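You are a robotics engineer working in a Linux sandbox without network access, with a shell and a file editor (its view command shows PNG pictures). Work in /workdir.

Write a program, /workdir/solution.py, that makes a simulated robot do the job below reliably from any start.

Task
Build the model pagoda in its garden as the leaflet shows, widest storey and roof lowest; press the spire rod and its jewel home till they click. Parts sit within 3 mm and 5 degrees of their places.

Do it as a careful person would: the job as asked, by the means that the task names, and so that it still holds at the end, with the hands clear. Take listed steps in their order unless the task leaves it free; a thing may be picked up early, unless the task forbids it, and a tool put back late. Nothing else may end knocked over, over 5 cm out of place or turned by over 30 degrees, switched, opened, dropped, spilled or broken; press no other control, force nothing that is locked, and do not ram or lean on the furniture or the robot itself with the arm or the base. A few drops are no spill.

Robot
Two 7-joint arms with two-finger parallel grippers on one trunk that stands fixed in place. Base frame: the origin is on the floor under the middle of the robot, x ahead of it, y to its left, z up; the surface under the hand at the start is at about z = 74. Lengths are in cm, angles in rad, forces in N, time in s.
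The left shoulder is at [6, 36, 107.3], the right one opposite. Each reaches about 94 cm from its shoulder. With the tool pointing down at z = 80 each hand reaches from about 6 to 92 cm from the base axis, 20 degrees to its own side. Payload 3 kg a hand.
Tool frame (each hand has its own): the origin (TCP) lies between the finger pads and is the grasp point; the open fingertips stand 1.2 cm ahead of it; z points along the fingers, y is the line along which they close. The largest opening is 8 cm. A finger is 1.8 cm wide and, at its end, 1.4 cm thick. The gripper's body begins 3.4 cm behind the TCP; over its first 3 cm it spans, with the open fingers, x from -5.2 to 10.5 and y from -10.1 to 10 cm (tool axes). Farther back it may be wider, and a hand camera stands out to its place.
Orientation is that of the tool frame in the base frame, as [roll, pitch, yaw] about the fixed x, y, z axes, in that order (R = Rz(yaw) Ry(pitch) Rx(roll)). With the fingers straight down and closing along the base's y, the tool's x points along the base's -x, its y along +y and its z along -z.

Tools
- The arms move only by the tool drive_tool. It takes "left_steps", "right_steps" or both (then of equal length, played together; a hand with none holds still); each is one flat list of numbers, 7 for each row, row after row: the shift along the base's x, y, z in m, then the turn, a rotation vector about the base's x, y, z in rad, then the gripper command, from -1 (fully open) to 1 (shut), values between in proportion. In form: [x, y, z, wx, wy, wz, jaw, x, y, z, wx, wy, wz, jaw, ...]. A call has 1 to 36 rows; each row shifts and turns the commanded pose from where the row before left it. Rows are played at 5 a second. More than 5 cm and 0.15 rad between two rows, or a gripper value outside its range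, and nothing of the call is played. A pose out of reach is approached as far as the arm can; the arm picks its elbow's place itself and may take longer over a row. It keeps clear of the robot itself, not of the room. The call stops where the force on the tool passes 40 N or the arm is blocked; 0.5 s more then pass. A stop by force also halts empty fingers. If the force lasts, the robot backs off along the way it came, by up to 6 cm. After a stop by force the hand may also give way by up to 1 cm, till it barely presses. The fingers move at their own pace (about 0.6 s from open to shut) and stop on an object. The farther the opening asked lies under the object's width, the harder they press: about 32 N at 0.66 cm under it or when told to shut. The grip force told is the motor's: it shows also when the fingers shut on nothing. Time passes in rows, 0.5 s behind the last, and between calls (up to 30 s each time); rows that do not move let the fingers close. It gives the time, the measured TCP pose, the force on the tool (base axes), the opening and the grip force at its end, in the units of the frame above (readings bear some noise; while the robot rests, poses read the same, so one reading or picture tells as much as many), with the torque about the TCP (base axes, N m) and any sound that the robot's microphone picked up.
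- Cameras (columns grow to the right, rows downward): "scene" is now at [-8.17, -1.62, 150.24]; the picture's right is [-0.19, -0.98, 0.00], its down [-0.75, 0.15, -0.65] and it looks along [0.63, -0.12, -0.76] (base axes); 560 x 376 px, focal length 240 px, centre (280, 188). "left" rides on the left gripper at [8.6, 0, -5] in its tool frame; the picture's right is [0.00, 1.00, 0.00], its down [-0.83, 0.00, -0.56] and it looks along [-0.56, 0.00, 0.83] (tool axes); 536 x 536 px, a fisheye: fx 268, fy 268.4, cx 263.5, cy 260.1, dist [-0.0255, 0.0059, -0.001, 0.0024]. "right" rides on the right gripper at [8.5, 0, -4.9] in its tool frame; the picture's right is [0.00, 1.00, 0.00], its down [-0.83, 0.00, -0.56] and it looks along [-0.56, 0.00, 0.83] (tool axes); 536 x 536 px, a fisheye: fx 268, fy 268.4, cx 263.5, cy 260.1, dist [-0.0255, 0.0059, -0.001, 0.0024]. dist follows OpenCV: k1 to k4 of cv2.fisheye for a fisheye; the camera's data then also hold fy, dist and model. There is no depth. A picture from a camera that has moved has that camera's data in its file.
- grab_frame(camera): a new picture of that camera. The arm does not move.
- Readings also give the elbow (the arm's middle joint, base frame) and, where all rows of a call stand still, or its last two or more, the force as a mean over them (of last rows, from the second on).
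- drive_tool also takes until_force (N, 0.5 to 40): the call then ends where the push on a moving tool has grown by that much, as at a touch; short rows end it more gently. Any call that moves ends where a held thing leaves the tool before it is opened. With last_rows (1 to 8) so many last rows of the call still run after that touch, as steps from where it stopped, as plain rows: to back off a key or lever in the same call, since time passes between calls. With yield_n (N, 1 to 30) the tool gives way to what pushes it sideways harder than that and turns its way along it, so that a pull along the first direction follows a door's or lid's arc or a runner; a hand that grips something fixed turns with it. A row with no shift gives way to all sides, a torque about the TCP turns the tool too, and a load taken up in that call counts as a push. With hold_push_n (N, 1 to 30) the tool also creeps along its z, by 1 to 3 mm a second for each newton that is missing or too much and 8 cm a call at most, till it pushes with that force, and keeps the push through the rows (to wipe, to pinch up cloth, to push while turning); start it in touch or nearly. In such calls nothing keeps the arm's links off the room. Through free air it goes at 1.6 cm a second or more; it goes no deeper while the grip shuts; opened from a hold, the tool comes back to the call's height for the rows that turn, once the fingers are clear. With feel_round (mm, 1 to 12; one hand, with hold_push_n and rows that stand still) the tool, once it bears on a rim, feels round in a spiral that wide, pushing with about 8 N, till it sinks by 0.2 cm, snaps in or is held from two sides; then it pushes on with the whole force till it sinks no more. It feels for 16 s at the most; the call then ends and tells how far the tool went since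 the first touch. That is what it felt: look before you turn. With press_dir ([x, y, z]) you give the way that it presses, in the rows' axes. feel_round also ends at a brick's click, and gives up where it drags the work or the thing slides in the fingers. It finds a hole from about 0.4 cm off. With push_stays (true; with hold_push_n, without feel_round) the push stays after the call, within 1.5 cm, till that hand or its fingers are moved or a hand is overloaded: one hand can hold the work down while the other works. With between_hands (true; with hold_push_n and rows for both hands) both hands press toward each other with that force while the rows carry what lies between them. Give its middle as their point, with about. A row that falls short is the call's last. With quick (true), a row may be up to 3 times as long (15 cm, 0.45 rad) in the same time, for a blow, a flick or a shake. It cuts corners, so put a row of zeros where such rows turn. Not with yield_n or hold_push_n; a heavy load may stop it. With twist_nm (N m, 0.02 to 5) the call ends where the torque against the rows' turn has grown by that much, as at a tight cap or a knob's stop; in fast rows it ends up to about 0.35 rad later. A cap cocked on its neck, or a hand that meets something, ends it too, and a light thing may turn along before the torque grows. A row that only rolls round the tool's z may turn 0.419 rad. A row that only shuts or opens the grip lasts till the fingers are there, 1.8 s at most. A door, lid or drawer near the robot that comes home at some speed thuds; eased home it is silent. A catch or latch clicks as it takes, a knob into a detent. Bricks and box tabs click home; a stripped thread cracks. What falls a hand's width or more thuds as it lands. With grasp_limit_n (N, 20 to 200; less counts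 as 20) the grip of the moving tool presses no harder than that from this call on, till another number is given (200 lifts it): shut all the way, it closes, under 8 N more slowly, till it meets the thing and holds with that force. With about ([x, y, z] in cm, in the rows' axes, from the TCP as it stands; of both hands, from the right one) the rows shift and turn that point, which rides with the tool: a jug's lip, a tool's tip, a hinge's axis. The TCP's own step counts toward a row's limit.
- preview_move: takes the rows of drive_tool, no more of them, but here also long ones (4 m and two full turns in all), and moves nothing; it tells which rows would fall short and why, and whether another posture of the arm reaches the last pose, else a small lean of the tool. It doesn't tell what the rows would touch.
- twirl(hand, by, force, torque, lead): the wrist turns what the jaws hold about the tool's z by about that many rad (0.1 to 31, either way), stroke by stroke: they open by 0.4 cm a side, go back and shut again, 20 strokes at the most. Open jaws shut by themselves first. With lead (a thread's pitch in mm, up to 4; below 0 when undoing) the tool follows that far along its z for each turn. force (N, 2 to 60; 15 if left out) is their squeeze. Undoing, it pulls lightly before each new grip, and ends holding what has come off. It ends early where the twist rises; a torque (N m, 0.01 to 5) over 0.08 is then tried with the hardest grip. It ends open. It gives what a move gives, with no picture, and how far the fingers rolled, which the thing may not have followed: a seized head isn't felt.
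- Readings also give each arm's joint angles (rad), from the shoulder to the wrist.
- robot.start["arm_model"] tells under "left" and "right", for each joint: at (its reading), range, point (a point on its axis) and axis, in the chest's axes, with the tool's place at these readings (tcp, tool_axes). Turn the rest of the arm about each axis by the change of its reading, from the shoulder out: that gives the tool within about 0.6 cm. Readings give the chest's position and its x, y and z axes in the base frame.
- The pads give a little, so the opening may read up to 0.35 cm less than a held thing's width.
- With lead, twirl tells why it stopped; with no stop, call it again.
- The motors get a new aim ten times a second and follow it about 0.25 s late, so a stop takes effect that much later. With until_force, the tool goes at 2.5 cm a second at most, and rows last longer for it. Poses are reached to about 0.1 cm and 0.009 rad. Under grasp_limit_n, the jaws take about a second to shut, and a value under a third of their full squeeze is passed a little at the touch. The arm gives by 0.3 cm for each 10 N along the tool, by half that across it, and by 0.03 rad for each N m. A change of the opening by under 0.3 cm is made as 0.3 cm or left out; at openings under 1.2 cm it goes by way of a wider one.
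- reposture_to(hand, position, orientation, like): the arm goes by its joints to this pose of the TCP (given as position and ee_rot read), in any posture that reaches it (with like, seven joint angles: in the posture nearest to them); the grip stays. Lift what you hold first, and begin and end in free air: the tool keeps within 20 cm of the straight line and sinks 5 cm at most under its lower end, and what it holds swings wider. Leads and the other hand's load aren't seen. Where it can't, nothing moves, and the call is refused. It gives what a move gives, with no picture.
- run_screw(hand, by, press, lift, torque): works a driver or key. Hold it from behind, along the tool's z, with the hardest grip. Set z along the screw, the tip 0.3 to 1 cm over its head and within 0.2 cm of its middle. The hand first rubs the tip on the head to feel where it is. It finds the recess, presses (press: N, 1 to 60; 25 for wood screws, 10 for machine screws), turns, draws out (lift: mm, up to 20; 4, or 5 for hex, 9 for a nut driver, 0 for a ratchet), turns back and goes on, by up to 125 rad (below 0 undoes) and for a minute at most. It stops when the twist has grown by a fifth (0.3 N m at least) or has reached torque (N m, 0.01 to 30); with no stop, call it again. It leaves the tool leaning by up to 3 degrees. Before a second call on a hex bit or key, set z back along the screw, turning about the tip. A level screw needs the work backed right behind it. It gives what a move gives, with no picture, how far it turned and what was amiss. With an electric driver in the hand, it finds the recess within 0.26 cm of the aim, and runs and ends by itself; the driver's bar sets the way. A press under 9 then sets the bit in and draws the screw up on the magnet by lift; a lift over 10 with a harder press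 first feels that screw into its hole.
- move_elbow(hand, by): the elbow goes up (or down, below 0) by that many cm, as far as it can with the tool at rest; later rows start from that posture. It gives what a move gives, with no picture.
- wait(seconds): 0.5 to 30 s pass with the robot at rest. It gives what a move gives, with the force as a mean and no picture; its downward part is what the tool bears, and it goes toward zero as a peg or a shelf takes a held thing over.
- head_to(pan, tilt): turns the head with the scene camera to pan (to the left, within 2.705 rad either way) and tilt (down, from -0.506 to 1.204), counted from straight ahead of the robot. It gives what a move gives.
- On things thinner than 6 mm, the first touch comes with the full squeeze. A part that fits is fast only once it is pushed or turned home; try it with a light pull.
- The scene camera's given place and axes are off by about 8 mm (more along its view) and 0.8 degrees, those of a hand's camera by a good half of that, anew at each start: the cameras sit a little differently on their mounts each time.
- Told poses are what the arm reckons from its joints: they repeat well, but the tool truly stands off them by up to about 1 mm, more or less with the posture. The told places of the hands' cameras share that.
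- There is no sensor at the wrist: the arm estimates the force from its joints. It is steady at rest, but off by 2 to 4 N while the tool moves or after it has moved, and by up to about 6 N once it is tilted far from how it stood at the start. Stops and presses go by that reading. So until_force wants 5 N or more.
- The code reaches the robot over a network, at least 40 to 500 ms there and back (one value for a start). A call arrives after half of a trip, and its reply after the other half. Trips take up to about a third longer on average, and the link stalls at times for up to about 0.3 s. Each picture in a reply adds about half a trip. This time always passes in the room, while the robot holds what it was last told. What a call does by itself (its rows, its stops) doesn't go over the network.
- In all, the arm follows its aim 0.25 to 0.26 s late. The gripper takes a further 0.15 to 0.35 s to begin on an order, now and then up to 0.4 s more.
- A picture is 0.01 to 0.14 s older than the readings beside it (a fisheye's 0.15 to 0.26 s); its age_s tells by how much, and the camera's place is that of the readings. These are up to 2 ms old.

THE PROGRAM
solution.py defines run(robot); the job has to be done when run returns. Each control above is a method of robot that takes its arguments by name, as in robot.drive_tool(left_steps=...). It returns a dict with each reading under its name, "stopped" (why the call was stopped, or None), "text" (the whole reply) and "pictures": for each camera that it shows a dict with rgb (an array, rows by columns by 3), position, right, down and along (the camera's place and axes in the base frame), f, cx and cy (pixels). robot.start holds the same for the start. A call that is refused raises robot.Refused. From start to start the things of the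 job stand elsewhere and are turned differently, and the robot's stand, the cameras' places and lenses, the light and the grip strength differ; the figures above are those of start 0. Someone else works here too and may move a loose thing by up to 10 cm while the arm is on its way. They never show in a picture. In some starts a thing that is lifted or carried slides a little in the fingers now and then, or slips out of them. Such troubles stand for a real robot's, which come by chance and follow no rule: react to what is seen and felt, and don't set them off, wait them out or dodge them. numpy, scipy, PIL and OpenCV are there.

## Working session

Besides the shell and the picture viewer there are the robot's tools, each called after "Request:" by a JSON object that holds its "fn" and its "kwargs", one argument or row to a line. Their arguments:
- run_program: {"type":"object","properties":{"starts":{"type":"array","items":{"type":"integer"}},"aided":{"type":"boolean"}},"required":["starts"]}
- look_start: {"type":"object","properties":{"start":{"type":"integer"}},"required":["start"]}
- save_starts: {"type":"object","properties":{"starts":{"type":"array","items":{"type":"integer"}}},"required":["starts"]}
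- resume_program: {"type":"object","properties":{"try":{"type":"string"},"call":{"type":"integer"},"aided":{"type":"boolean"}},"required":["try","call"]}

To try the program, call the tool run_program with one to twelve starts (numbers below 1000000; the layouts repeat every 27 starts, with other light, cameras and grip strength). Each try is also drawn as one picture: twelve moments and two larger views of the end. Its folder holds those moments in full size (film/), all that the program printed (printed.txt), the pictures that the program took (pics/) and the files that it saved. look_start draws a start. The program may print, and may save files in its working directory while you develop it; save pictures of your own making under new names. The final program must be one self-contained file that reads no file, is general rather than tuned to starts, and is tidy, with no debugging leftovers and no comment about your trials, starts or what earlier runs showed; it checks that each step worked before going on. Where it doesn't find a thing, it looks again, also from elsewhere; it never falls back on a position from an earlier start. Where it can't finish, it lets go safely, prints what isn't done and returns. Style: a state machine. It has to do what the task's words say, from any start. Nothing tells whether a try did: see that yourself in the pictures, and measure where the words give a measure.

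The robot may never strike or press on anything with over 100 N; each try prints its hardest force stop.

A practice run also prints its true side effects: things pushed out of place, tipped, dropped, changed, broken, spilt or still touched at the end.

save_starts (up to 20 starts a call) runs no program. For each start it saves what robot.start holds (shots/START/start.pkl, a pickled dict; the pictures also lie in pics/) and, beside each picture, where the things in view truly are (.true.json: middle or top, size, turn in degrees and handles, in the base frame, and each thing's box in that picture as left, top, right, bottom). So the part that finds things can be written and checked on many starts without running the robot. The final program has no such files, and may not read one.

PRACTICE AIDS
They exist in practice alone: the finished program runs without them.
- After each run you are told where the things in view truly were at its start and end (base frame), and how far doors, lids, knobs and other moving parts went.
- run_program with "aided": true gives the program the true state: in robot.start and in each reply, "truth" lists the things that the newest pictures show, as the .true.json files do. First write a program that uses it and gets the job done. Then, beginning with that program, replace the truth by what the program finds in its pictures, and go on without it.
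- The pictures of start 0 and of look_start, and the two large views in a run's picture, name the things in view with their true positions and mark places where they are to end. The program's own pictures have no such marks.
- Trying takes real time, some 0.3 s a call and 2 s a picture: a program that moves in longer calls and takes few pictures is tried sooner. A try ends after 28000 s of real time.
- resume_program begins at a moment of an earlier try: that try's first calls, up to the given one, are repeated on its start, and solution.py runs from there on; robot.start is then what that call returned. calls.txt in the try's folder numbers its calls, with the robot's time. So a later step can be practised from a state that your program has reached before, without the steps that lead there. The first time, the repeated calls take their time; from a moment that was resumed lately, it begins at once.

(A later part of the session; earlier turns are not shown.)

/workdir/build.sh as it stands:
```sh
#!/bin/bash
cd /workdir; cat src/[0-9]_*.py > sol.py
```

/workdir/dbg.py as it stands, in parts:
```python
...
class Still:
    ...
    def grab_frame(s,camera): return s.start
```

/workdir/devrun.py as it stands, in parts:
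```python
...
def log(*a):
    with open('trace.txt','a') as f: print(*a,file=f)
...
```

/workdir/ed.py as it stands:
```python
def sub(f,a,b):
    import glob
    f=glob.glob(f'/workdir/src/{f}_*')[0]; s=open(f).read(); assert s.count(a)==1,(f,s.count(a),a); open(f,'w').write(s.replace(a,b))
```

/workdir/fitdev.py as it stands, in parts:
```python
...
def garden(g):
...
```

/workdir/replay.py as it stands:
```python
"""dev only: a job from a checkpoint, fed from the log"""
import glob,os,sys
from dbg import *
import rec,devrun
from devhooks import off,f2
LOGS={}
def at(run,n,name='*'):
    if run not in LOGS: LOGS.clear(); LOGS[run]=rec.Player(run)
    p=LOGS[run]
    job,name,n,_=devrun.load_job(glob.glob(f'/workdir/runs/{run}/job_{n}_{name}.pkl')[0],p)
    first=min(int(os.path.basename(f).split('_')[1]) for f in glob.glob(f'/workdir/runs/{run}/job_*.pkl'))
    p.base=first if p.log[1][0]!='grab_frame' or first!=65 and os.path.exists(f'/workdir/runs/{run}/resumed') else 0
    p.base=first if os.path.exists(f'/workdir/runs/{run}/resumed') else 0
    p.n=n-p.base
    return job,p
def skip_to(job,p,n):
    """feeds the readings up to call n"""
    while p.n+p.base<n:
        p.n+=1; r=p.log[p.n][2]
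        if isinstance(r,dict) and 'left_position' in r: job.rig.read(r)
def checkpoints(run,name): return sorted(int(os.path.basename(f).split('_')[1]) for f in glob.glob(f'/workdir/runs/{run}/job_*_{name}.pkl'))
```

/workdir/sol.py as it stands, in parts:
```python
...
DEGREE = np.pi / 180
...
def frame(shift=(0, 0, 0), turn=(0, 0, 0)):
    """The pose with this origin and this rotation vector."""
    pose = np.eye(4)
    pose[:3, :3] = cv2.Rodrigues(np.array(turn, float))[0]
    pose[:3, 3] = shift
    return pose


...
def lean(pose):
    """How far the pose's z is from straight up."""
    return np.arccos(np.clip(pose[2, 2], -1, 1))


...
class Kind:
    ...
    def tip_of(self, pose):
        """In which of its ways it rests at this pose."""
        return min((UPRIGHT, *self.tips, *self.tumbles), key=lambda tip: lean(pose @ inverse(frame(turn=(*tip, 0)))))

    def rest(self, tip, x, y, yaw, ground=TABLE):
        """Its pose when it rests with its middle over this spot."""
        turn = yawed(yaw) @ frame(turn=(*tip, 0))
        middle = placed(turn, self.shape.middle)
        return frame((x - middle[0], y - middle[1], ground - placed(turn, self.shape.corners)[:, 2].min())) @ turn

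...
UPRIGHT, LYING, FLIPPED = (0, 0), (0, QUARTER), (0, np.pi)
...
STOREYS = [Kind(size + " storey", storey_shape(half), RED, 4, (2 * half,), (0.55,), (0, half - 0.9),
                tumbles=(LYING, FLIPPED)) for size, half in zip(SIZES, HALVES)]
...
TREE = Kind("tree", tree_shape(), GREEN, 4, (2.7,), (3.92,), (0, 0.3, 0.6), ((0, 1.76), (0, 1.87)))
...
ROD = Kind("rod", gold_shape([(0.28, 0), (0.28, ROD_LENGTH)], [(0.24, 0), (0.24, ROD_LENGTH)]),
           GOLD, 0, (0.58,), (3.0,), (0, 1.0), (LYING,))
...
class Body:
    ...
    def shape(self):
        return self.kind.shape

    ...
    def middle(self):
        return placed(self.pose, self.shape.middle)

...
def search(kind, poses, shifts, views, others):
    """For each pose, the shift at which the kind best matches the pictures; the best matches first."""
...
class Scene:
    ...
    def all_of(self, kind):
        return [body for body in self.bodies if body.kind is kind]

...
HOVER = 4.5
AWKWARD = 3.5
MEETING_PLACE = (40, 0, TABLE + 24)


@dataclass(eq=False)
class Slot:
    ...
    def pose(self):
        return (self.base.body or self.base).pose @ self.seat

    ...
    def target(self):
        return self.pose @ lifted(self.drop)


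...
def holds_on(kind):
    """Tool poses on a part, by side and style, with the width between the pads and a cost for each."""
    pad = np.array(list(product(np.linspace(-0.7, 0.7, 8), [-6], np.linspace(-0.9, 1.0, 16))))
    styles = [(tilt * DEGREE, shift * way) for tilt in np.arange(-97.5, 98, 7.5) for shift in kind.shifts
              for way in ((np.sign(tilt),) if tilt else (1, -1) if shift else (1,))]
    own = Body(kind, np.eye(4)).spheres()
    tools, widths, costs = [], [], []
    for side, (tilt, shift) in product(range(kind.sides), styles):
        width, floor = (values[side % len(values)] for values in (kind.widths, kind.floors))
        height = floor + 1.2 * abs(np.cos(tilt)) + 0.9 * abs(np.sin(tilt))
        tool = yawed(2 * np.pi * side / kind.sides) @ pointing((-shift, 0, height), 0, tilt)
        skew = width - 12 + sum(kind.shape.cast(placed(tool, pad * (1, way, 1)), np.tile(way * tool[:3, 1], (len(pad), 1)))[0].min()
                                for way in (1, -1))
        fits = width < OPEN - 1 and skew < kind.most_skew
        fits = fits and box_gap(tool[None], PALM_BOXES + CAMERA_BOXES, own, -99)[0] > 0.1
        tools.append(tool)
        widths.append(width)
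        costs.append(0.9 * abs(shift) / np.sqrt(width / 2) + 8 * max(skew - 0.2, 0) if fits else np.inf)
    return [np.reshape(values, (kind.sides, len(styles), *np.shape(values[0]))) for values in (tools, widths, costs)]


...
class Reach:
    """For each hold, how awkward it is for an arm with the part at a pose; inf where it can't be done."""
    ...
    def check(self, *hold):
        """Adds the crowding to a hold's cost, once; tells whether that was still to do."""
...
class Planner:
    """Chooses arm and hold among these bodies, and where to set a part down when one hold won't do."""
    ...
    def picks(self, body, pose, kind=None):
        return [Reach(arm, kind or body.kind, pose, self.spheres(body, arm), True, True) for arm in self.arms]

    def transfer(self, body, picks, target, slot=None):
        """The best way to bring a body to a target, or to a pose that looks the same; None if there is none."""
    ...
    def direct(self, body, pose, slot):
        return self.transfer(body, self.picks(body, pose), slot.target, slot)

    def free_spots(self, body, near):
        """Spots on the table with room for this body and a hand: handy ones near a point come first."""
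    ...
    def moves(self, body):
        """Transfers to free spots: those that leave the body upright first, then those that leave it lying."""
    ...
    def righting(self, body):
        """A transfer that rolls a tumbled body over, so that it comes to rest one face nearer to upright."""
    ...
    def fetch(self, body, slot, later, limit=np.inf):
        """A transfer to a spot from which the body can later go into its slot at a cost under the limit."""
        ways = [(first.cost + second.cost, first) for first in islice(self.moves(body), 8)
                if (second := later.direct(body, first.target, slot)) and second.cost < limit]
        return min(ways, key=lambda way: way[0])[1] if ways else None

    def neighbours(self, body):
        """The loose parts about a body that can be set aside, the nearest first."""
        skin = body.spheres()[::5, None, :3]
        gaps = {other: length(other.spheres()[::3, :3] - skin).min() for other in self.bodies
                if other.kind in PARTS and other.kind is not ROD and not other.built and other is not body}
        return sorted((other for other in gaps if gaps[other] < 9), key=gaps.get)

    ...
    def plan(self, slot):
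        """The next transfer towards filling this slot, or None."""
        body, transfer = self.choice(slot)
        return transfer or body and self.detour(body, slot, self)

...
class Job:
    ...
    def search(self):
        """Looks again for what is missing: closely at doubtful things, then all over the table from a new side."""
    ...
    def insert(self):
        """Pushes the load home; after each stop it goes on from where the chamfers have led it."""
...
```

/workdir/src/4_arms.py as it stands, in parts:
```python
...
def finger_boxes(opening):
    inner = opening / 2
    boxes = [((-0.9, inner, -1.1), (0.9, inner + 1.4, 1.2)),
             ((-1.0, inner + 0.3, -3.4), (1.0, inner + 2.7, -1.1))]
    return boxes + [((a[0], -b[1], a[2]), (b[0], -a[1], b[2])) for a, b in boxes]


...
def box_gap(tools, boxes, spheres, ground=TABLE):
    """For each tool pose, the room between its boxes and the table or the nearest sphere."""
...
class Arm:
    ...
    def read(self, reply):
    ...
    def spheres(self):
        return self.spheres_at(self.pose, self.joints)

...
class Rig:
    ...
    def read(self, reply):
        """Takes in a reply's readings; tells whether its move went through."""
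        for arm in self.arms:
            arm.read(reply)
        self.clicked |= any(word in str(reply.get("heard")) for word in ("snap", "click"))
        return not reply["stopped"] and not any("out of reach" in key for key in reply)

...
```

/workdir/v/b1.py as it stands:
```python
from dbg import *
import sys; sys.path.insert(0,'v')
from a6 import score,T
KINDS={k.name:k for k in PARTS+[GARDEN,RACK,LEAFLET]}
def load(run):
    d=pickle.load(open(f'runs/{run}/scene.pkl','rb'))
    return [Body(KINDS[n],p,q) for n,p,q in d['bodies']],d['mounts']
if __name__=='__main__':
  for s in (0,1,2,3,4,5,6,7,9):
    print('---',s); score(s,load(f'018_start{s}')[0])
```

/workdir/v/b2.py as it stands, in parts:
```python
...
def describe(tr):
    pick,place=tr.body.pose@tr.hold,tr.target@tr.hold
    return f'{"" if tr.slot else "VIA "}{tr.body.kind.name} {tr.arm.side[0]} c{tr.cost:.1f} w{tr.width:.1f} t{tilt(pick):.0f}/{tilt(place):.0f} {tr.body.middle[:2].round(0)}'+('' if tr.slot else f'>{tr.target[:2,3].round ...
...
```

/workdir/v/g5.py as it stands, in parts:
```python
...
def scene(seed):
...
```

View /workdir/v/a.png

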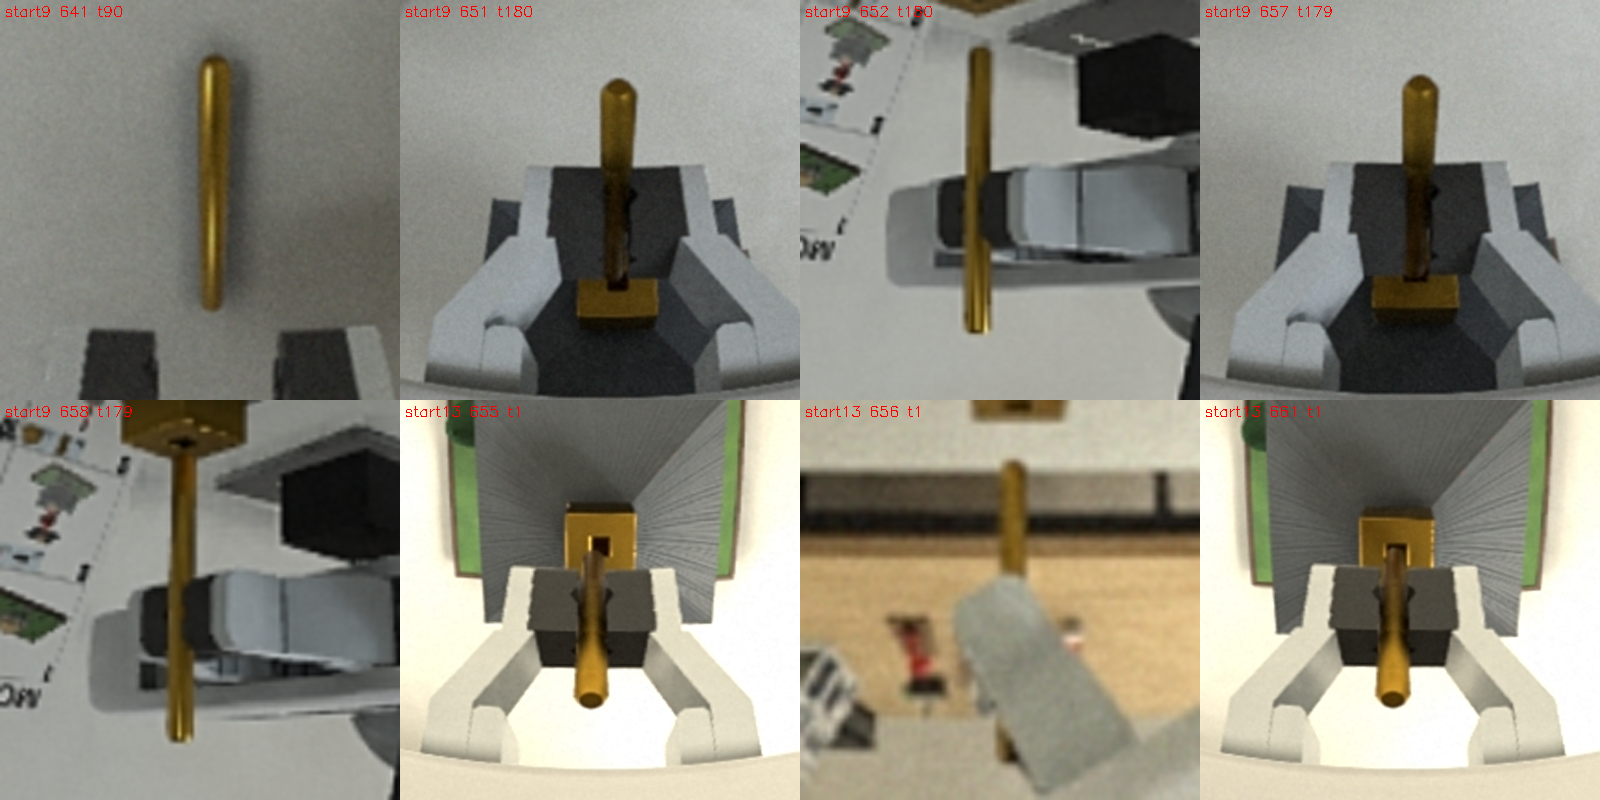

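```bash
cd /workdir && export PYTHONPATH=$PYTHONPATH:. && python3 - <<'E'
import glob,re,collections
c=collections.Counter(); n=0
for f in sorted(glob.glob('runs/*/trace.txt')):
    run=f.split('/')[1]
    if int(run[:3]) in (32,33,34) or int(run[:3])<18: continue
    part=None; prev=None; t=open(f).read().split('\n'); n+=any('jewel' in l and '===' in l for l in t)
    for l in t:
        m=re.search(r'=== (?:VIA )?(.*?) [lr] c',l)
        if m: part=m.group(1)
        m=re.match(r'\[\d+\] t\d+ cpu\d+ (\w+)',l)
        if m:
            if m.group(1)=='recover' and prev in('carry','align','take_back'): c[part.split()[-1]]+=1
            prev=m.group(1)
print(n,c)
E
cat > v/r3.py <<'E'
from replay import *
import sys
for run in sys.argv[1:]:
    for n in checkpoints(run,'choose'):
        job,p=at(run,n,'choose')
        for b in job.scene.bodies:
            if b.kind in PARTS and not b.built and lean(b.pose)>2.3: print(run,n,b.kind.name,b.middle.round(1),round(lean(b.pose),2),round(b.quality,2),'slot',[s for s in job.slots if not s.body][0].kind.name)
E
timeout 300 python3 v/r3.py 033_start9 033_start11 032_start7 | head -20; sed -n '301,330p' runs/033_start9/trace.txt | cut -c1-170
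```

```text
033_start9 713 dome [ 52.9 -20.9  76.6] 2.46 0.83 slot dome
033_start9 727 dome [49.7 -5.2 74.6] 3.14 0.82 slot dome
033_start9 744 dome [50.3 -6.5 74.6] 3.14 0.85 slot dome
033_start9 758 dome [49.5 -6.4 74.6] 3.14 0.84 slot dome
033_start9 774 dome [48.  -7.  74.6] 3.14 0.8 slot dome
033_start9 787 dome [46.6 -7.3 74.6] 3.14 0.79 slot dome
033_start9 803 dome [46.5 -8.4 74.6] 3.14 0.83 slot dome
033_start9 816 dome [45.7 -9.6 74.6] 3.14 0.87 slot dome
033_start9 829 dome [ 45.4 -10.4  74.6] 3.14 0.81 slot dome
033_start9 845 dome [ 44.1 -11.9  74.6] 3.14 0.85 slot dome
033_start9 861 dome [ 44.7 -13.3  74.6] 3.14 0.84 slot dome
033_start9 877 dome [ 44.  -14.8  74.6] 3.14 0.8 slot dome
033_start9 892 dome [ 43.6 -16.3  74.6] 3.14 0.87 slot dome
033_start9 908 dome [ 43.5 -17.7  74.6] 3.14 0.83 slot dome
033_start9 924 dome [ 43.5 -19.1  74.6] 3.14 0.82 slot dome
033_start9 940 dome [ 43.6 -20.3  74.6] 3.14 0.87 slot dome
033_start9 956 dome [49.6 -5.5 74.6] 3.14 0.78 slot dome
033_start11 449 wide storey [ 43.3 -15.9  75.1] 3.14 0.83 slot wide storey
033_start11 683 middling storey [72.1 15.  75.1] 3.14 0.86 slot middling storey
   DROP dome 26/46 from 54 -18 103 truth {(53.1 -20.8 76.4 141)}
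   [694] travel failed right calls 7 62 -25 103 None
[696] t1464 cpu228 recover 
[699] t1468 cpu228 choose 
[699] t1468 cpu228 search missing ['dome']
   [701] travel failed left calls 0 57 -23 90 
   [701] travel failed left calls 0 59 -20 90 
   [701] travel failed left calls 0 53 -23 90 
   [701] travel failed left calls 0 58 -16 90 
   [704] travel failed left calls 0 55 -23 88 
   [704] travel failed left calls 0 56 -22 88 
   [704] travel failed left calls 0 53 -23 88 
   [704] travel failed left calls 0 56 -19 88 
   [707] travel failed left calls 0 56 -21 88 
   [707] travel failed left calls 0 55 -19 88 
   [707] travel failed left calls 0 55 -23 88 
   [710] travel failed left calls 0 52 -23 88 
   [710] travel failed left calls 0 54 -24 88 
   STRAY@713 dome 53 -21 77 -> 52.9 -20.9 76.6 141d q0.83
[713] t1499 cpu250 choose 
[713] t1499 cpu282 approach === VIA dome l c4.2 w2.2 t15/15 y15/180 at 52.9 -20.9 76.6
[716] t1533 cpu282 grasp q0.91 at 52.81 -20.90 76.63
[719] t1540 cpu282 lift 
[720] t1542 cpu282 carry open 1.96 F31.8 spin0.00 yaw31
[723] t1555 cpu283 set_down 
   [724] creep STOP miss 0.03 0.03 0.39 F 0.4 -1.2 2.2 T -0.10 -0.11 0.13  
[727] t1561 cpu283 choose 
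[727] t1561 cpu293 approach === VIA dome r c4.5 w2.1 t15/58 y129/129 at 49.7 -5.2 74.6
[734] t1596 cpu294 grasp q0.93 at 49.64 -5.08 74.60
[737] t1602 cpu294 lift Traceback (most recent call last):
  File "<stdin>", line 12, in <module>
AttributeError: 'NoneType' object has no attribute 'split'
```

```bash
cd /workdir && export PYTHONPATH=$PYTHONPATH:. && python3 - <<'E'
import glob,re,collections
c=collections.Counter(); n=0
for f in sorted(glob.glob('runs/*/trace.txt')):
    run=f.split('/')[1]
    if int(run[:3]) in (32,33,34) or int(run[:3])<18: continue
    part='?'; prev=None; t=open(f).read().split('\n'); n+=any('jewel' in l and '===' in l for l in t)
    for l in t:
        m=re.search(r'=== (?:VIA )?(.*?) (?:[lr]|left|right) c',l)
        if m: part=m.group(1)
        m=re.match(r'\[\d+\] t\d+ cpu\d+ (\w+)',l)
        if m:
            if m.group(1)=='recover' and prev in('carry','align','take_back'): c[part.split()[-1]]+=1
            prev=m.group(1)
print(n,c)
E
cat > v/r4.py <<'E'
from replay import *
import sys; sys.path.insert(0,'v')
job,p=at('033_start10',213,'choose')
b=job.scene.all_of(TREE)[0]; print(b.middle,lean(b.pose),b.pose[:3,:3].round(2),TREE.tip_of(b.pose))
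pl=Planner(job.rig.arms,job.scene.bodies)
holds,widths,costs=holds_on(TREE)
print('finite holds',np.isfinite(costs).sum(),costs.shape)
for r in pl.picks(b,b.pose):
    idx=np.argwhere(np.isfinite(r.costs)); print(r.arm.side,len(idx))
    for i in idx[np.argsort(r.costs[np.isfinite(r.costs)])][:400]:
        i=tuple(i); c=r.costs[i]; t=r.tools[i]; r.check(*i)
        if np.isfinite(r.costs[i]): print(i,round(c,2),round(r.costs[i],2),holds[i][:3,3].round(2),t[:3,2].round(2),t[2,3].round(2))
    t=r.tools[tuple(idx[np.argmin(r.costs[tuple(idx.T)])])] if len(idx) else None
for o in pl.neighbours(b): print(o.kind.name,o.middle.round(1))
E
timeout 300 python3 v/r4.py | head -40
```

```text
25 Counter({'roof': 8, 'storey': 5, 'tree': 4, 'jewel': 3, 'stack': 3, 'dome': 1, 'stair': 1, '?': 1, 'lantern': 1})
[ 45.49 -37.46  75.47] 1.8707054774459668 [[ 0.3   0.06 -0.95]
 [-0.07 -0.99 -0.08]
 [-0.95  0.09 -0.3 ]] (0, 1.87)
finite holds 1992 (24, 83)
right 98
(np.int64(12), np.int64(2)) 2.14 3.02 [-0.6   0.    4.97] [ 0.17 -0.08 -0.98] 75.8
(np.int64(0), np.int64(82)) 2.21 3.08 [-0.6   0.    4.97] [ 0.17 -0.08 -0.98] 75.8
left 36
(np.int64(12), np.int64(5)) 2.25 3.2 [-0.6   0.    4.82] [ 0.3  -0.07 -0.95] 75.84
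(np.int64(0), np.int64(79)) 2.26 3.21 [-0.6   0.    4.82] [ 0.3  -0.07 -0.95] 75.84
```

```bash
cd /workdir && export PYTHONPATH=$PYTHONPATH:. && cat > v/r4.py <<'E'
from replay import *
import sys; sys.path.insert(0,'v')
from b2 import describe
job,p=at('033_start10',213,'choose')
b=job.scene.all_of(TREE)[0]; slot=job.slots[0]
pl=Planner(job.rig.arms,job.scene.bodies)
for m in islice(pl.moves(b),12):
    s=pl.direct(b,m.target,slot); print(describe(m),round(lean(m.target),2),round(np.arctan2(m.target[1,2],m.target[0,2])/DEGREE),'->',s and round(s.cost,2))
holds,widths,costs=holds_on(TREE)
for yaw in (90,0,-90):
  pose=TREE.rest((0,1.87),50,-42,yaw*DEGREE)
  for r in pl.picks(b,pose):
    out=[]
    for i in np.argwhere(np.isfinite(r.costs)):
        i=tuple(i); r.check(*i)
        if np.isfinite(r.costs[i]): out.append((round(np.arccos(-holds[i][2,2])/DEGREE),round(float(r.costs[i]),1)))
    print(yaw,r.arm.side,sorted(set(out)))
for j in range(costs.shape[1]):
    t=pose@holds[0,j]
    if t[2,2]<-0.5: print(j,round(np.arccos(-holds[0,j][2,2])/DEGREE),holds[0,j][:3,3].round(2),costs[0,j].round(2),box_gap(t[None],finger_boxes(2.7)+finger_boxes(4),np.zeros((0,4))).round(2))
E
timeout 300 python3 v/r4.py | head -70
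```

```text
VIA tree r c3.6 w2.7 t11/10 [ 45. -37.]>[ 35. -45.] 1.87 -45 -> None
VIA tree r c3.7 w2.7 t11/10 [ 45. -37.]>[ 34. -47.] 1.87 0 -> None
VIA tree r c3.8 w2.7 t11/10 [ 45. -37.]>[ 38. -44.] 1.87 -90 -> None
VIA tree r c4.0 w2.7 t11/10 [ 45. -37.]>[ 35. -50.] 1.87 45 -> None
VIA tree r c4.1 w2.7 t11/10 [ 45. -37.]>[ 41. -45.] 1.87 -135 -> None
VIA tree r c4.3 w2.7 t11/10 [ 45. -37.]>[ 38. -51.] 1.87 90 -> None
VIA tree r c3.2 w2.7 t11/10 [ 45. -37.]>[52. 15.] 1.87 180 -> None
VIA tree r c3.2 w2.7 t11/10 [ 45. -37.]>[51. 18.] 1.87 -135 -> None
VIA tree r c3.2 w2.7 t11/10 [ 45. -37.]>[45. 18.] 1.87 -45 -> None
VIA tree r c3.3 w2.7 t11/10 [ 45. -37.]>[44. 15.] 1.87 0 -> None
VIA tree r c3.3 w2.7 t11/10 [ 45. -37.]>[48. 19.] 1.87 -90 -> None
VIA tree r c3.4 w2.7 t11/10 [ 45. -37.]>[45. 12.] 1.87 45 -> None
90 right [(60, 4.1), (68, 2.9), (75, 2.4), (75, 2.7), (82, 1.9), (82, 2.2), (90, 1.3), (90, 1.7), (97, 1.5), (97, 1.9), (98, 1.0), (98, 1.3)]
90 left []
0 right [(75, 3.6), (82, 2.5), (82, 3.2), (82, 3.3), (90, 1.5), (90, 2.1), (97, 1.0), (97, 1.3), (98, 0.9), (98, 1.3)]
0 left []
-90 right [(68, 3.7), (75, 2.4), (75, 3.0), (82, 1.9), (82, 2.2), (82, 3.1), (90, 1.3), (90, 1.7), (97, 0.9), (97, 1.3), (98, 0.9), (98, 1.3)]
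-90 left []
62 52 [0.   0.   5.36] 0.0 [-0.25]
63 52 [-0.3   0.    5.36] 0.23 [0.04]
64 52 [-0.6   0.    5.36] 0.46 [0.33]
65 60 [0.  0.  5.3] 0.0 [-0.28]
66 60 [-0.3  0.   5.3] 0.23 [0.01]
67 60 [-0.6  0.   5.3] 0.46 [0.3]
68 68 [0.   0.   5.21] 0.0 [-0.27]
69 68 [-0.3   0.    5.21] 0.23 [0.02]
70 68 [-0.6   0.    5.21] 0.46 [0.3]
71 75 [0.  0.  5.1] 0.0 [-0.24]
72 75 [-0.3  0.   5.1] 0.23 [0.05]
73 75 [-0.6  0.   5.1] 0.46 [0.34]
74 82 [0.   0.   4.97] 0.0 [-0.17]
75 82 [-0.3   0.    4.97] 0.23 [0.12]
76 82 [-0.6   0.    4.97] 0.46 [0.41]
77 90 [0.   0.   4.82] 0.0 [-0.07]
78 90 [-0.3   0.    4.82] 0.23 [0.22]
79 90 [-0.6   0.    4.82] 0.46 [0.5]
80 98 [0.   0.   4.97] 0.0 [-0.04]
81 98 [-0.3   0.    4.97] 0.23 [0.25]
82 98 [-0.6   0.    4.97] 0.46 [0.54]
```

```bash
cd /workdir && export PYTHONPATH=$PYTHONPATH:. && cat > v/r4.py <<'E'
from replay import *
import sys; sys.path.insert(0,'v')
from b2 import describe
job,p=at('033_start10',213,'choose')
b=job.scene.all_of(TREE)[0]; slot=job.slots[0]
print([bool(s.body) for s in job.slots][:4], job.scene.garden.middle, slot.target[:3,3])
pl=Planner(job.rig.arms,job.scene.bodies)
holds,widths,costs=holds_on(TREE)
for arm in job.rig.arms:
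    r=Reach(arm,TREE,slot.target,pl.spheres(b,arm),True,False); out={}
    for i in np.argwhere(np.isfinite(r.costs)):
        i=tuple(i)
        if i[0]%6==0 and abs(holds[i][:2,3]).max()>0.5:
            r.check(*i)
            if np.isfinite(r.costs[i]): out.setdefault(int(i[0]),[]).append(int(round(np.arccos(-holds[i][2,2])/DEGREE)*np.sign(i[1]-41)))
    print(arm.side,out)
for spot in pl.free_spots(b,b.middle):
  for yaw in range(0,360,45):
    pose=TREE.rest((0,1.87),*spot,yaw*DEGREE)
    s=pl.direct(b,pose,slot); u=pl.transfer(b,pl.picks(b,pose),TREE.rest(UPRIGHT,*spot,0)); m=pl.transfer(b,pl.picks(b,b.pose),pose)
    print(spot,yaw,'move',m and round(m.cost,1),'direct',s and round(s.cost,1),'upright',u and round(u.cost,1))
E
timeout 500 python3 v/r4.py | head -70
```

```text
[False, False, False, False] [ 59.85 -15.    75.96] [64.38 -6.62 74.73]
right {0: [-38, -30, -22, -15, -7, 0, 0, 8, 15, 23, 30, 38], 6: [-60, -52, -45, -38, -30, -22, -15, -7, 0, 0, 8, 15, 23, 30], 12: [-45, -38, -30, -22, -15, -7, 0, 0, 8, 15, 23, 30, 38], 18: [-60, -52, -45, -38, -30, -22, -15, -7]}
left {0: [-22, -15, -7, 0, 0, 8, 15, 23, 30, 38], 6: [-60, -52, -45, -38, -30, -22], 12: [-38, -30, -22, -15, -7, 0, 0, 8, 15, 23], 18: [-30, -22, -15, -7, 0, 0, 8, 15, 23, 30]}
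[ 38.  -47.5] 0 move 3.7 direct None upright None
[ 38.  -47.5] 45 move 4.0 direct None upright None
[ 38.  -47.5] 90 move 4.3 direct None upright None
[ 38.  -47.5] 135 move None direct None upright None
[ 38.  -47.5] 180 move None direct None upright None
[ 38.  -47.5] 225 move 4.1 direct None upright None
[ 38.  -47.5] 270 move 3.8 direct None upright None
[ 38.  -47.5] 315 move 3.6 direct None upright None
[48. 15.] 0 move 3.3 direct None upright None
[48. 15.] 45 move 3.4 direct None upright None
[48. 15.] 90 move 3.6 direct None upright None
[48. 15.] 135 move 3.5 direct None upright None
[48. 15.] 180 move 3.2 direct None upright None
[48. 15.] 225 move 3.2 direct None upright None
[48. 15.] 270 move 3.3 direct None upright None
[48. 15.] 315 move 3.2 direct None upright None
```

```bash
cd /workdir && export PYTHONPATH=$PYTHONPATH:. && cat > v/r4.py <<'E'
from replay import *
job,p=at('033_start10',213,'choose')
b=job.scene.all_of(TREE)[0]; slot=job.slots[0]
pl=Planner(job.rig.arms,job.scene.bodies)
holds,widths,costs=holds_on(TREE)
def avail(r):
    out=set()
    for i in np.argwhere(np.isfinite(r.costs)):
        i=tuple(i)
        a=int(round(np.arccos(-holds[i][2,2])/DEGREE)*np.sign(i[1]-41))
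        if a in out or not 40<abs(a)<80: continue
        r.check(*i)
        if np.isfinite(r.costs[i]): out.add(a)
    return sorted(out)
for spot in pl.free_spots(b,b.middle):
  for arm in job.rig.arms:
    print(spot,arm.side,'upright',avail(Reach(arm,TREE,TREE.rest(UPRIGHT,*spot,0),pl.spheres(b,arm),True,False)))
  for tip in TREE.tips:
    print(tip,[(yaw,[avail(r) for r in pl.picks(b,TREE.rest(tip,*spot,yaw*DEGREE))]) for yaw in range(0,360,45)])
E
timeout 500 python3 v/r4.py | head -70
```

```text
[ 38.  -47.5] right upright [-75, -67, -60, -52, -45, 45]
[ 38.  -47.5] left upright [-75, -67, -60, -52]
(0, 1.76) [(0, [[52, 60, 68, 75], []]), (45, [[52, 60, 68, 75], []]), (90, [[52, 60, 68, 75], []]), (135, [[], []]), (180, [[], []]), (225, [[-75, 52, 60, 68, 75], []]), (270, [[-75, 52, 60, 68, 75], []]), (315, [[-75, 52, 60, 68, 75], []])]
(0, 1.87) [(0, [[60, 68, 75], []]), (45, [[60, 68, 75], []]), (90, [[60, 68, 75], []]), (135, [[], []]), (180, [[], []]), (225, [[60, 68, 75], []]), (270, [[60, 68, 75], []]), (315, [[60, 68, 75], []])]
[48. 15.] right upright [-75, -67, -60, -52, -45, 45]
[48. 15.] left upright [-75, -67, -60, -52, -45, 45]
(0, 1.76) [(0, [[68, 75], [68, 75]]), (45, [[75], [75]]), (90, [[60, 68, 75], [-75, 60, 68, 75]]), (135, [[68, 75], []]), (180, [[60, 68, 75], []]), (225, [[68, 75], []]), (270, [[-75, 52, 60, 68, 75], [52, 60, 68, 75]]), (315, [[-75, 52, 60, 68, 75], [-75, 52, 60, 68, 75]])]
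(0, 1.87) [(0, [[68, 75], [68, 75]]), (45, [[], []]), (90, [[68, 75], [68, 75]]), (135, [[75], []]), (180, [[68, 75], []]), (225, [[75], []]), (270, [[60, 68, 75], [60, 68, 75]]), (315, [[60, 68, 75], [60, 68, 75]])]
```

```bash
cd /workdir && export PYTHONPATH=$PYTHONPATH:. && python3 - <<'E'
from ed import sub
sub(6,"""    styles = [(tilt * DEGREE, shift * way) for tilt in np.arange(-97.5, 98, 7.5) for shift in kind.shifts
""","""    styles = [(tilt * DEGREE, shift * way) for tilt in HOLD_TILTS for shift in kind.shifts
""")
sub(6,"""AWKWARD = 3.5
""","""AWKWARD = 3.5
# In degrees; at -79 the camera just clears the table over a lying tree, and the wrist over a standing one.
HOLD_TILTS = (*np.arange(-97.5, 98, 7.5), -79)
""")
E
./build.sh; cat > v/r4.py <<'E'
from replay import *
import sys,time; sys.path.insert(0,'v')
from b2 import describe
job,p=at('033_start10',213,'choose')
b=job.scene.all_of(TREE)[0]; slot=job.slots[0]
pl=Planner(job.rig.arms,job.scene.bodies)
for k in range(5):
    t=time.time(); tr=pl.plan(slot); print(describe(tr),round(lean(tr.target),2),round(time.time()-t)); tr.body.pose=tr.target
    if tr.slot: break
E
timeout 500 python3 v/r4.py | head -70
```

```text
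VIA tree r c2.9 w3.4 t8/8 [ 45. -37.]>[ 42. -48.] 1.87 9
VIA tree r c2.8 w3.4 t8/8 [ 38. -47.]>[ 49. -37.] 1.87 2
VIA tree r c2.8 w3.4 t8/8 [ 46. -37.]>[ 42. -48.] 1.87 9
VIA tree r c2.8 w3.4 t8/8 [ 38. -47.]>[ 49. -37.] 1.87 2
VIA tree r c2.8 w3.4 t8/8 [ 46. -37.]>[ 42. -48.] 1.87 8
```

```bash
cd /workdir && export PYTHONPATH=$PYTHONPATH:. && python3 - <<'E'
from ed import sub
sub(6,'''    def neighbours(self, body):
''','''    def turning(self, body):
        """A transfer that turns a lying body round, so that the next one can stand it up."""
        for first in islice(self.moves(body), 16 * (body.kind is not ROD)):
            standing = body.kind.rest(UPRIGHT, *first.target[:2, 3], 0)
            if lean(first.target) > 1 and self.transfer(body, self.picks(body, first.target), standing):
                return first
        return None

    def neighbours(self, body):
''')
sub(6,"self.fetch(body, slot, later) or self.righting(body):","self.fetch(body, slot, later) or self.righting(body) or self.turning(body):")
E
./build.sh; timeout 500 python3 v/r4.py | head -70
```

```text
VIA tree r c3.6 w2.7 t11/10 [ 45. -37.]>[ 35. -45.] 1.87 10
VIA tree r c5.2 w2.7 t28/79 [ 38. -47.]>[ 46. -37.] 0.0 8
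tree r c0.3 w2.7 t0/0 [ 46. -37.] 0.0 0
```

```bash
cd /workdir && cat > flip_test.py <<'E'
"""dev only: flips parts on purpose, then lets the program right them"""
import devrun,sol
from sol import *
from devrun import log
def main(robot,kinds):
    todo=list(kinds); phase=[0]
    def truth(job):
        k=todo[0]; t=(job.rig.robot.grab_frame(camera=job.arm.side).get('truth') or [])
        log('   TRUTH',[(x['centre'],x['tilt']) for x in t if all(w in x['name'].split() for w in k.name.split())],'believed',[(b.middle.round(1).tolist(),round(lean(b.pose)/DEGREE)) for b in job.scene.all_of(k)])
    def hook(job,name):
        if name=='choose':
            if phase[0]: truth(job)
            if phase[0]>=2 and (all(lean(b.pose)<0.3 for b in job.scene.all_of(todo[0])) or phase[0]>4):
                todo.pop(0); phase[0]=0
            if not todo: return job.finish
            k=todo[0]; job.slot=[s for s in job.slots if s.kind is k][0]; pl=Planner(job.rig.arms,job.scene.bodies)
            if not job.scene.all_of(k): phase[0]+=1; return job.search
            b=job.scene.all_of(k)[0]
            job.transfer=next(pl.moves(b),None) if phase[0]==0 else pl.plan(job.slot)
            if job.transfer is None or job.transfer.slot: log('NO PLAN'); todo.pop(0); phase[0]=0; return job.choose if todo else job.finish
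            phase[0]+=1 if phase[0] else 0.5
            return job.approach
        if name=='carry' and phase[0]==0.5:
            phase[0]=1; arm=job.arm; h=arm.load.shape.high[2]
            arm.grip=arm.grip@frame((0,0,h),(np.pi,0,0)); arm.load.pose=arm.pose@arm.grip
            return job.hand_over
    devrun.main(robot,hook=hook)
E
cat > solution.py <<'E'
import sys; sys.path.insert(0,'/workdir')
import flip_test,sol
def run(robot): flip_test.main(robot,[sol.DOME,sol.STOREYS[1],sol.STOREYS[4]])
E
```

```text
(no output)
```

Request:
{"fn": "run_program", "kwargs": {
  "starts": [12],
  "aided": true
}}

```text
start 12: the program ran to its end; ended at 587 s after 226 calls; force stops 0; side effects: none; picture: runs/035_start12/film.png
truly, at the start (base frame, cm): widest pagoda storey middle [41.3, 0.8, 75.1], turned 57.0 degrees; widest pagoda roof middle [47.5, -60.8, 75.4], turned 26.0 degrees; wide pagoda storey middle [54.0, 24.8, 75.1], turned 68.0 degrees; wide pagoda roof middle [72.3, -41.3, 75.4], turned -98.0 degrees; middling pagoda storey middle [41.8, -21.9, 75.1], turned -119.0 degrees; middling pagoda roof middle [47.6, -43.9, 75.4], turned -120.0 degrees; narrow pagoda storey middle [83.3, 23.1, 75.1], turned -84.0 degrees; narrow pagoda roof middle [72.4, -58.4, 75.4], turned 115.0 degrees; narrowest pagoda storey middle [82.8, 12.2, 75.1], turned 51.0 degrees; narrowest pagoda roof middle [77.1, -28.3, 76.0], turned 172.0 degrees; model lantern middle [82.4, -5.9, 76.3], turned -124.0 degrees; model lantern middle [81.9, 0.9, 76.3], turned 84.0 degrees; model tree middle [43.2, 20.8, 78.1], turned -131.0 degrees; model stair middle [75.8, -13.5, 75.0], turned -12.0 degrees; spire dome middle [83.3, -12.0, 74.6], turned -126.0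 degrees; ring stack middle [59.7, 2.6, 75.7], turned 23.0 degrees
truly, at the end (base frame, cm): widest pagoda storey middle [41.3, 0.8, 75.1], turned 57.0 degrees; widest pagoda roof middle [47.5, -60.8, 75.4], turned 26.0 degrees; wide pagoda storey middle [38.1, 12.5, 75.1], turned 0.0 degrees; wide pagoda roof middle [72.3, -41.3, 75.4], turned -98.0 degrees; middling pagoda storey middle [41.8, -21.9, 75.1], turned -119.0 degrees; middling pagoda roof middle [47.6, -43.9, 75.4], turned -120.0 degrees; narrow pagoda storey middle [83.3, 23.1, 75.1], turned -84.0 degrees; narrow pagoda roof middle [72.4, -58.4, 75.4], turned 115.0 degrees; narrowest pagoda storey middle [50.5, -2.3, 75.1], turned -90.0 degrees; narrowest pagoda roof middle [77.1, -28.3, 76.0], turned 172.0 degrees; model lantern middle [82.4, -5.9, 76.3], turned -124.0 degrees; model lantern middle [81.9, 0.9, 76.3], turned 84.0 degrees; model tree middle [43.2, 20.8, 78.1], turned -131.0 degrees; model stair middle [75.8, -13.5, 75.0], turned -12.0 degrees; ring stack middle [59.7, 2.6, 75.7], turned 23.0 degrees; spire rod middle [73.5, -2.1, 77.8], turned -88.0 degrees
Not done: tree, stair, lantern, lantern, widest storey, widest roof, wide storey, wide roof, middling storey, middling roof, narrow storey, narrow roof, narrowest storey, narrowest roof, rod, dome, ring stack, jewel
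built 0 tries 000000000000000000 cpu 48 real 583
```

```bash
cd /workdir && cut -c1-190 runs/035_start12/trace.txt
```

```text
[0] t0 cpu1 find_garden 
[6] t8 cpu1 calibrate 
   [21] travel failed left calls 0 59 -17 89 
[39] t84 cpu5 survey 
[65] t124 cpu33 choose 
[65] t124 cpu34 approach === VIA dome r c3.4 w2.1 t15/15 y30/180 at 83.4 -12.1 74.6
[70] t164 cpu35 grasp q0.91 at 83.44 -11.92 74.61
[73] t172 cpu35 lift 
[74] t174 cpu35 carry open 1.95 F27.7 spin0.00 yaw-7
[74] t174 cpu35 hand_over 
[86] t204 cpu35 carry open 1.97 F28.2 spin0.00 yaw156
[91] t224 cpu35 set_down 
   [92] creep ok miss 0.03 0.00 0.06 F 0.7 -0.1 1.0 T -0.18 0.16 0.14  
[95] t231 cpu36 choose 
   TRUTH [([50.9, 12.5, 74.6], 180)] believed [([51.0, 12.5, 74.6], 0)]
NO PLAN
[96] t231 cpu36 choose 
[96] t231 cpu37 approach === VIA wide storey r c0.4 w5.3 t0/0 y158/90 at 54.2 24.9 75.0
[102] t249 cpu37 grasp q0.83 at 54.07 24.84 75.05
[105] t257 cpu37 lift 
[106] t260 cpu37 carry open 5.25 F28.0 spin0.00 yaw68
[106] t260 cpu37 hand_over 
[118] t294 cpu38 carry open 5.29 F28.2 spin0.00 yaw-136
[123] t314 cpu38 set_down 
   [124] creep ok miss 0.04 -0.01 0.05 F -0.3 1.3 0.9 T -0.17 0.09 0.25  
[127] t321 cpu38 choose 
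   TRUTH [] believed [([60.6, 12.6, 75.0], 180)]
[128] t321 cpu40 approach === VIA wide storey r c2.2 w5.3 t0/0 y89/179 at 60.6 12.6 75.0
[134] t338 cpu41 grasp q0.80 at 60.57 12.72 75.05
[137] t347 cpu41 lift 
[138] t349 cpu41 hand_over 
[150] t383 cpu41 carry open 5.27 F27.7 spin0.00 yaw44
[155] t403 cpu41 set_down 
   [156] creep STOP miss 0.05 -0.05 0.08 F 0.3 1.5 0.4 T -0.23 -0.07 0.17  
[159] t410 cpu42 choose 
   TRUTH [([38.1, 12.5, 75.1], 0)] believed [([38.1, 12.5, 75.0], 0)]
[160] t410 cpu42 approach === VIA narrowest storey l c0.6 w3.8 t8/8 y-39/-90 at 82.7 12.1 75.1
[163] t418 cpu43 grasp q0.85 at 82.87 12.21 75.08
[166] t426 cpu43 lift 
[167] t429 cpu43 carry open 3.74 F28.0 spin0.00 yaw51
[167] t429 cpu43 hand_over 
[178] t458 cpu43 carry open 3.76 F28.0 spin0.00 yaw-140
[184] t476 cpu43 set_down 
   [185] creep ok miss 0.02 0.08 0.08 F 2.3 1.0 3.0 T -0.06 0.23 0.04  
[188] t483 cpu44 choose 
   TRUTH [([60.6, 20.1, 75.1], 180)] believed [([60.7, 20.2, 75.0], 180)]
[189] t483 cpu47 approach === VIA narrowest storey l c1.9 w3.8 t0/0 y180/180 at 60.7 20.2 75.0
[196] t507 cpu47 grasp q0.85 at 60.51 20.02 75.03
[199] t515 cpu47 lift 
[200] t517 cpu47 hand_over 
[212] t553 cpu48 carry open 3.76 F28.4 spin0.00 yaw135
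[218] t570 cpu48 set_down 
   [219] creep ok miss -0.01 0.00 0.08 F 1.2 -1.8 -0.2 T 0.10 0.20 0.04  
[222] t577 cpu48 choose 
   TRUTH [([50.5, -2.3, 75.1], 0)] believed [([50.6, -2.3, 75.0], 0)]
[223] t577 cpu48 finish 
```

```bash
cd /workdir && rm -rf src_035 && cp -r src src_035 && cat > solution.py <<'E'
import sys; sys.path.insert(0,'/workdir')
import devrun
def run(robot): devrun.main(robot)
E
df -h /workdir | tail -1; du -sh runs
```

```text
/dev/vda        252G  8.8G   73G  11% /
7.2G	runs
```

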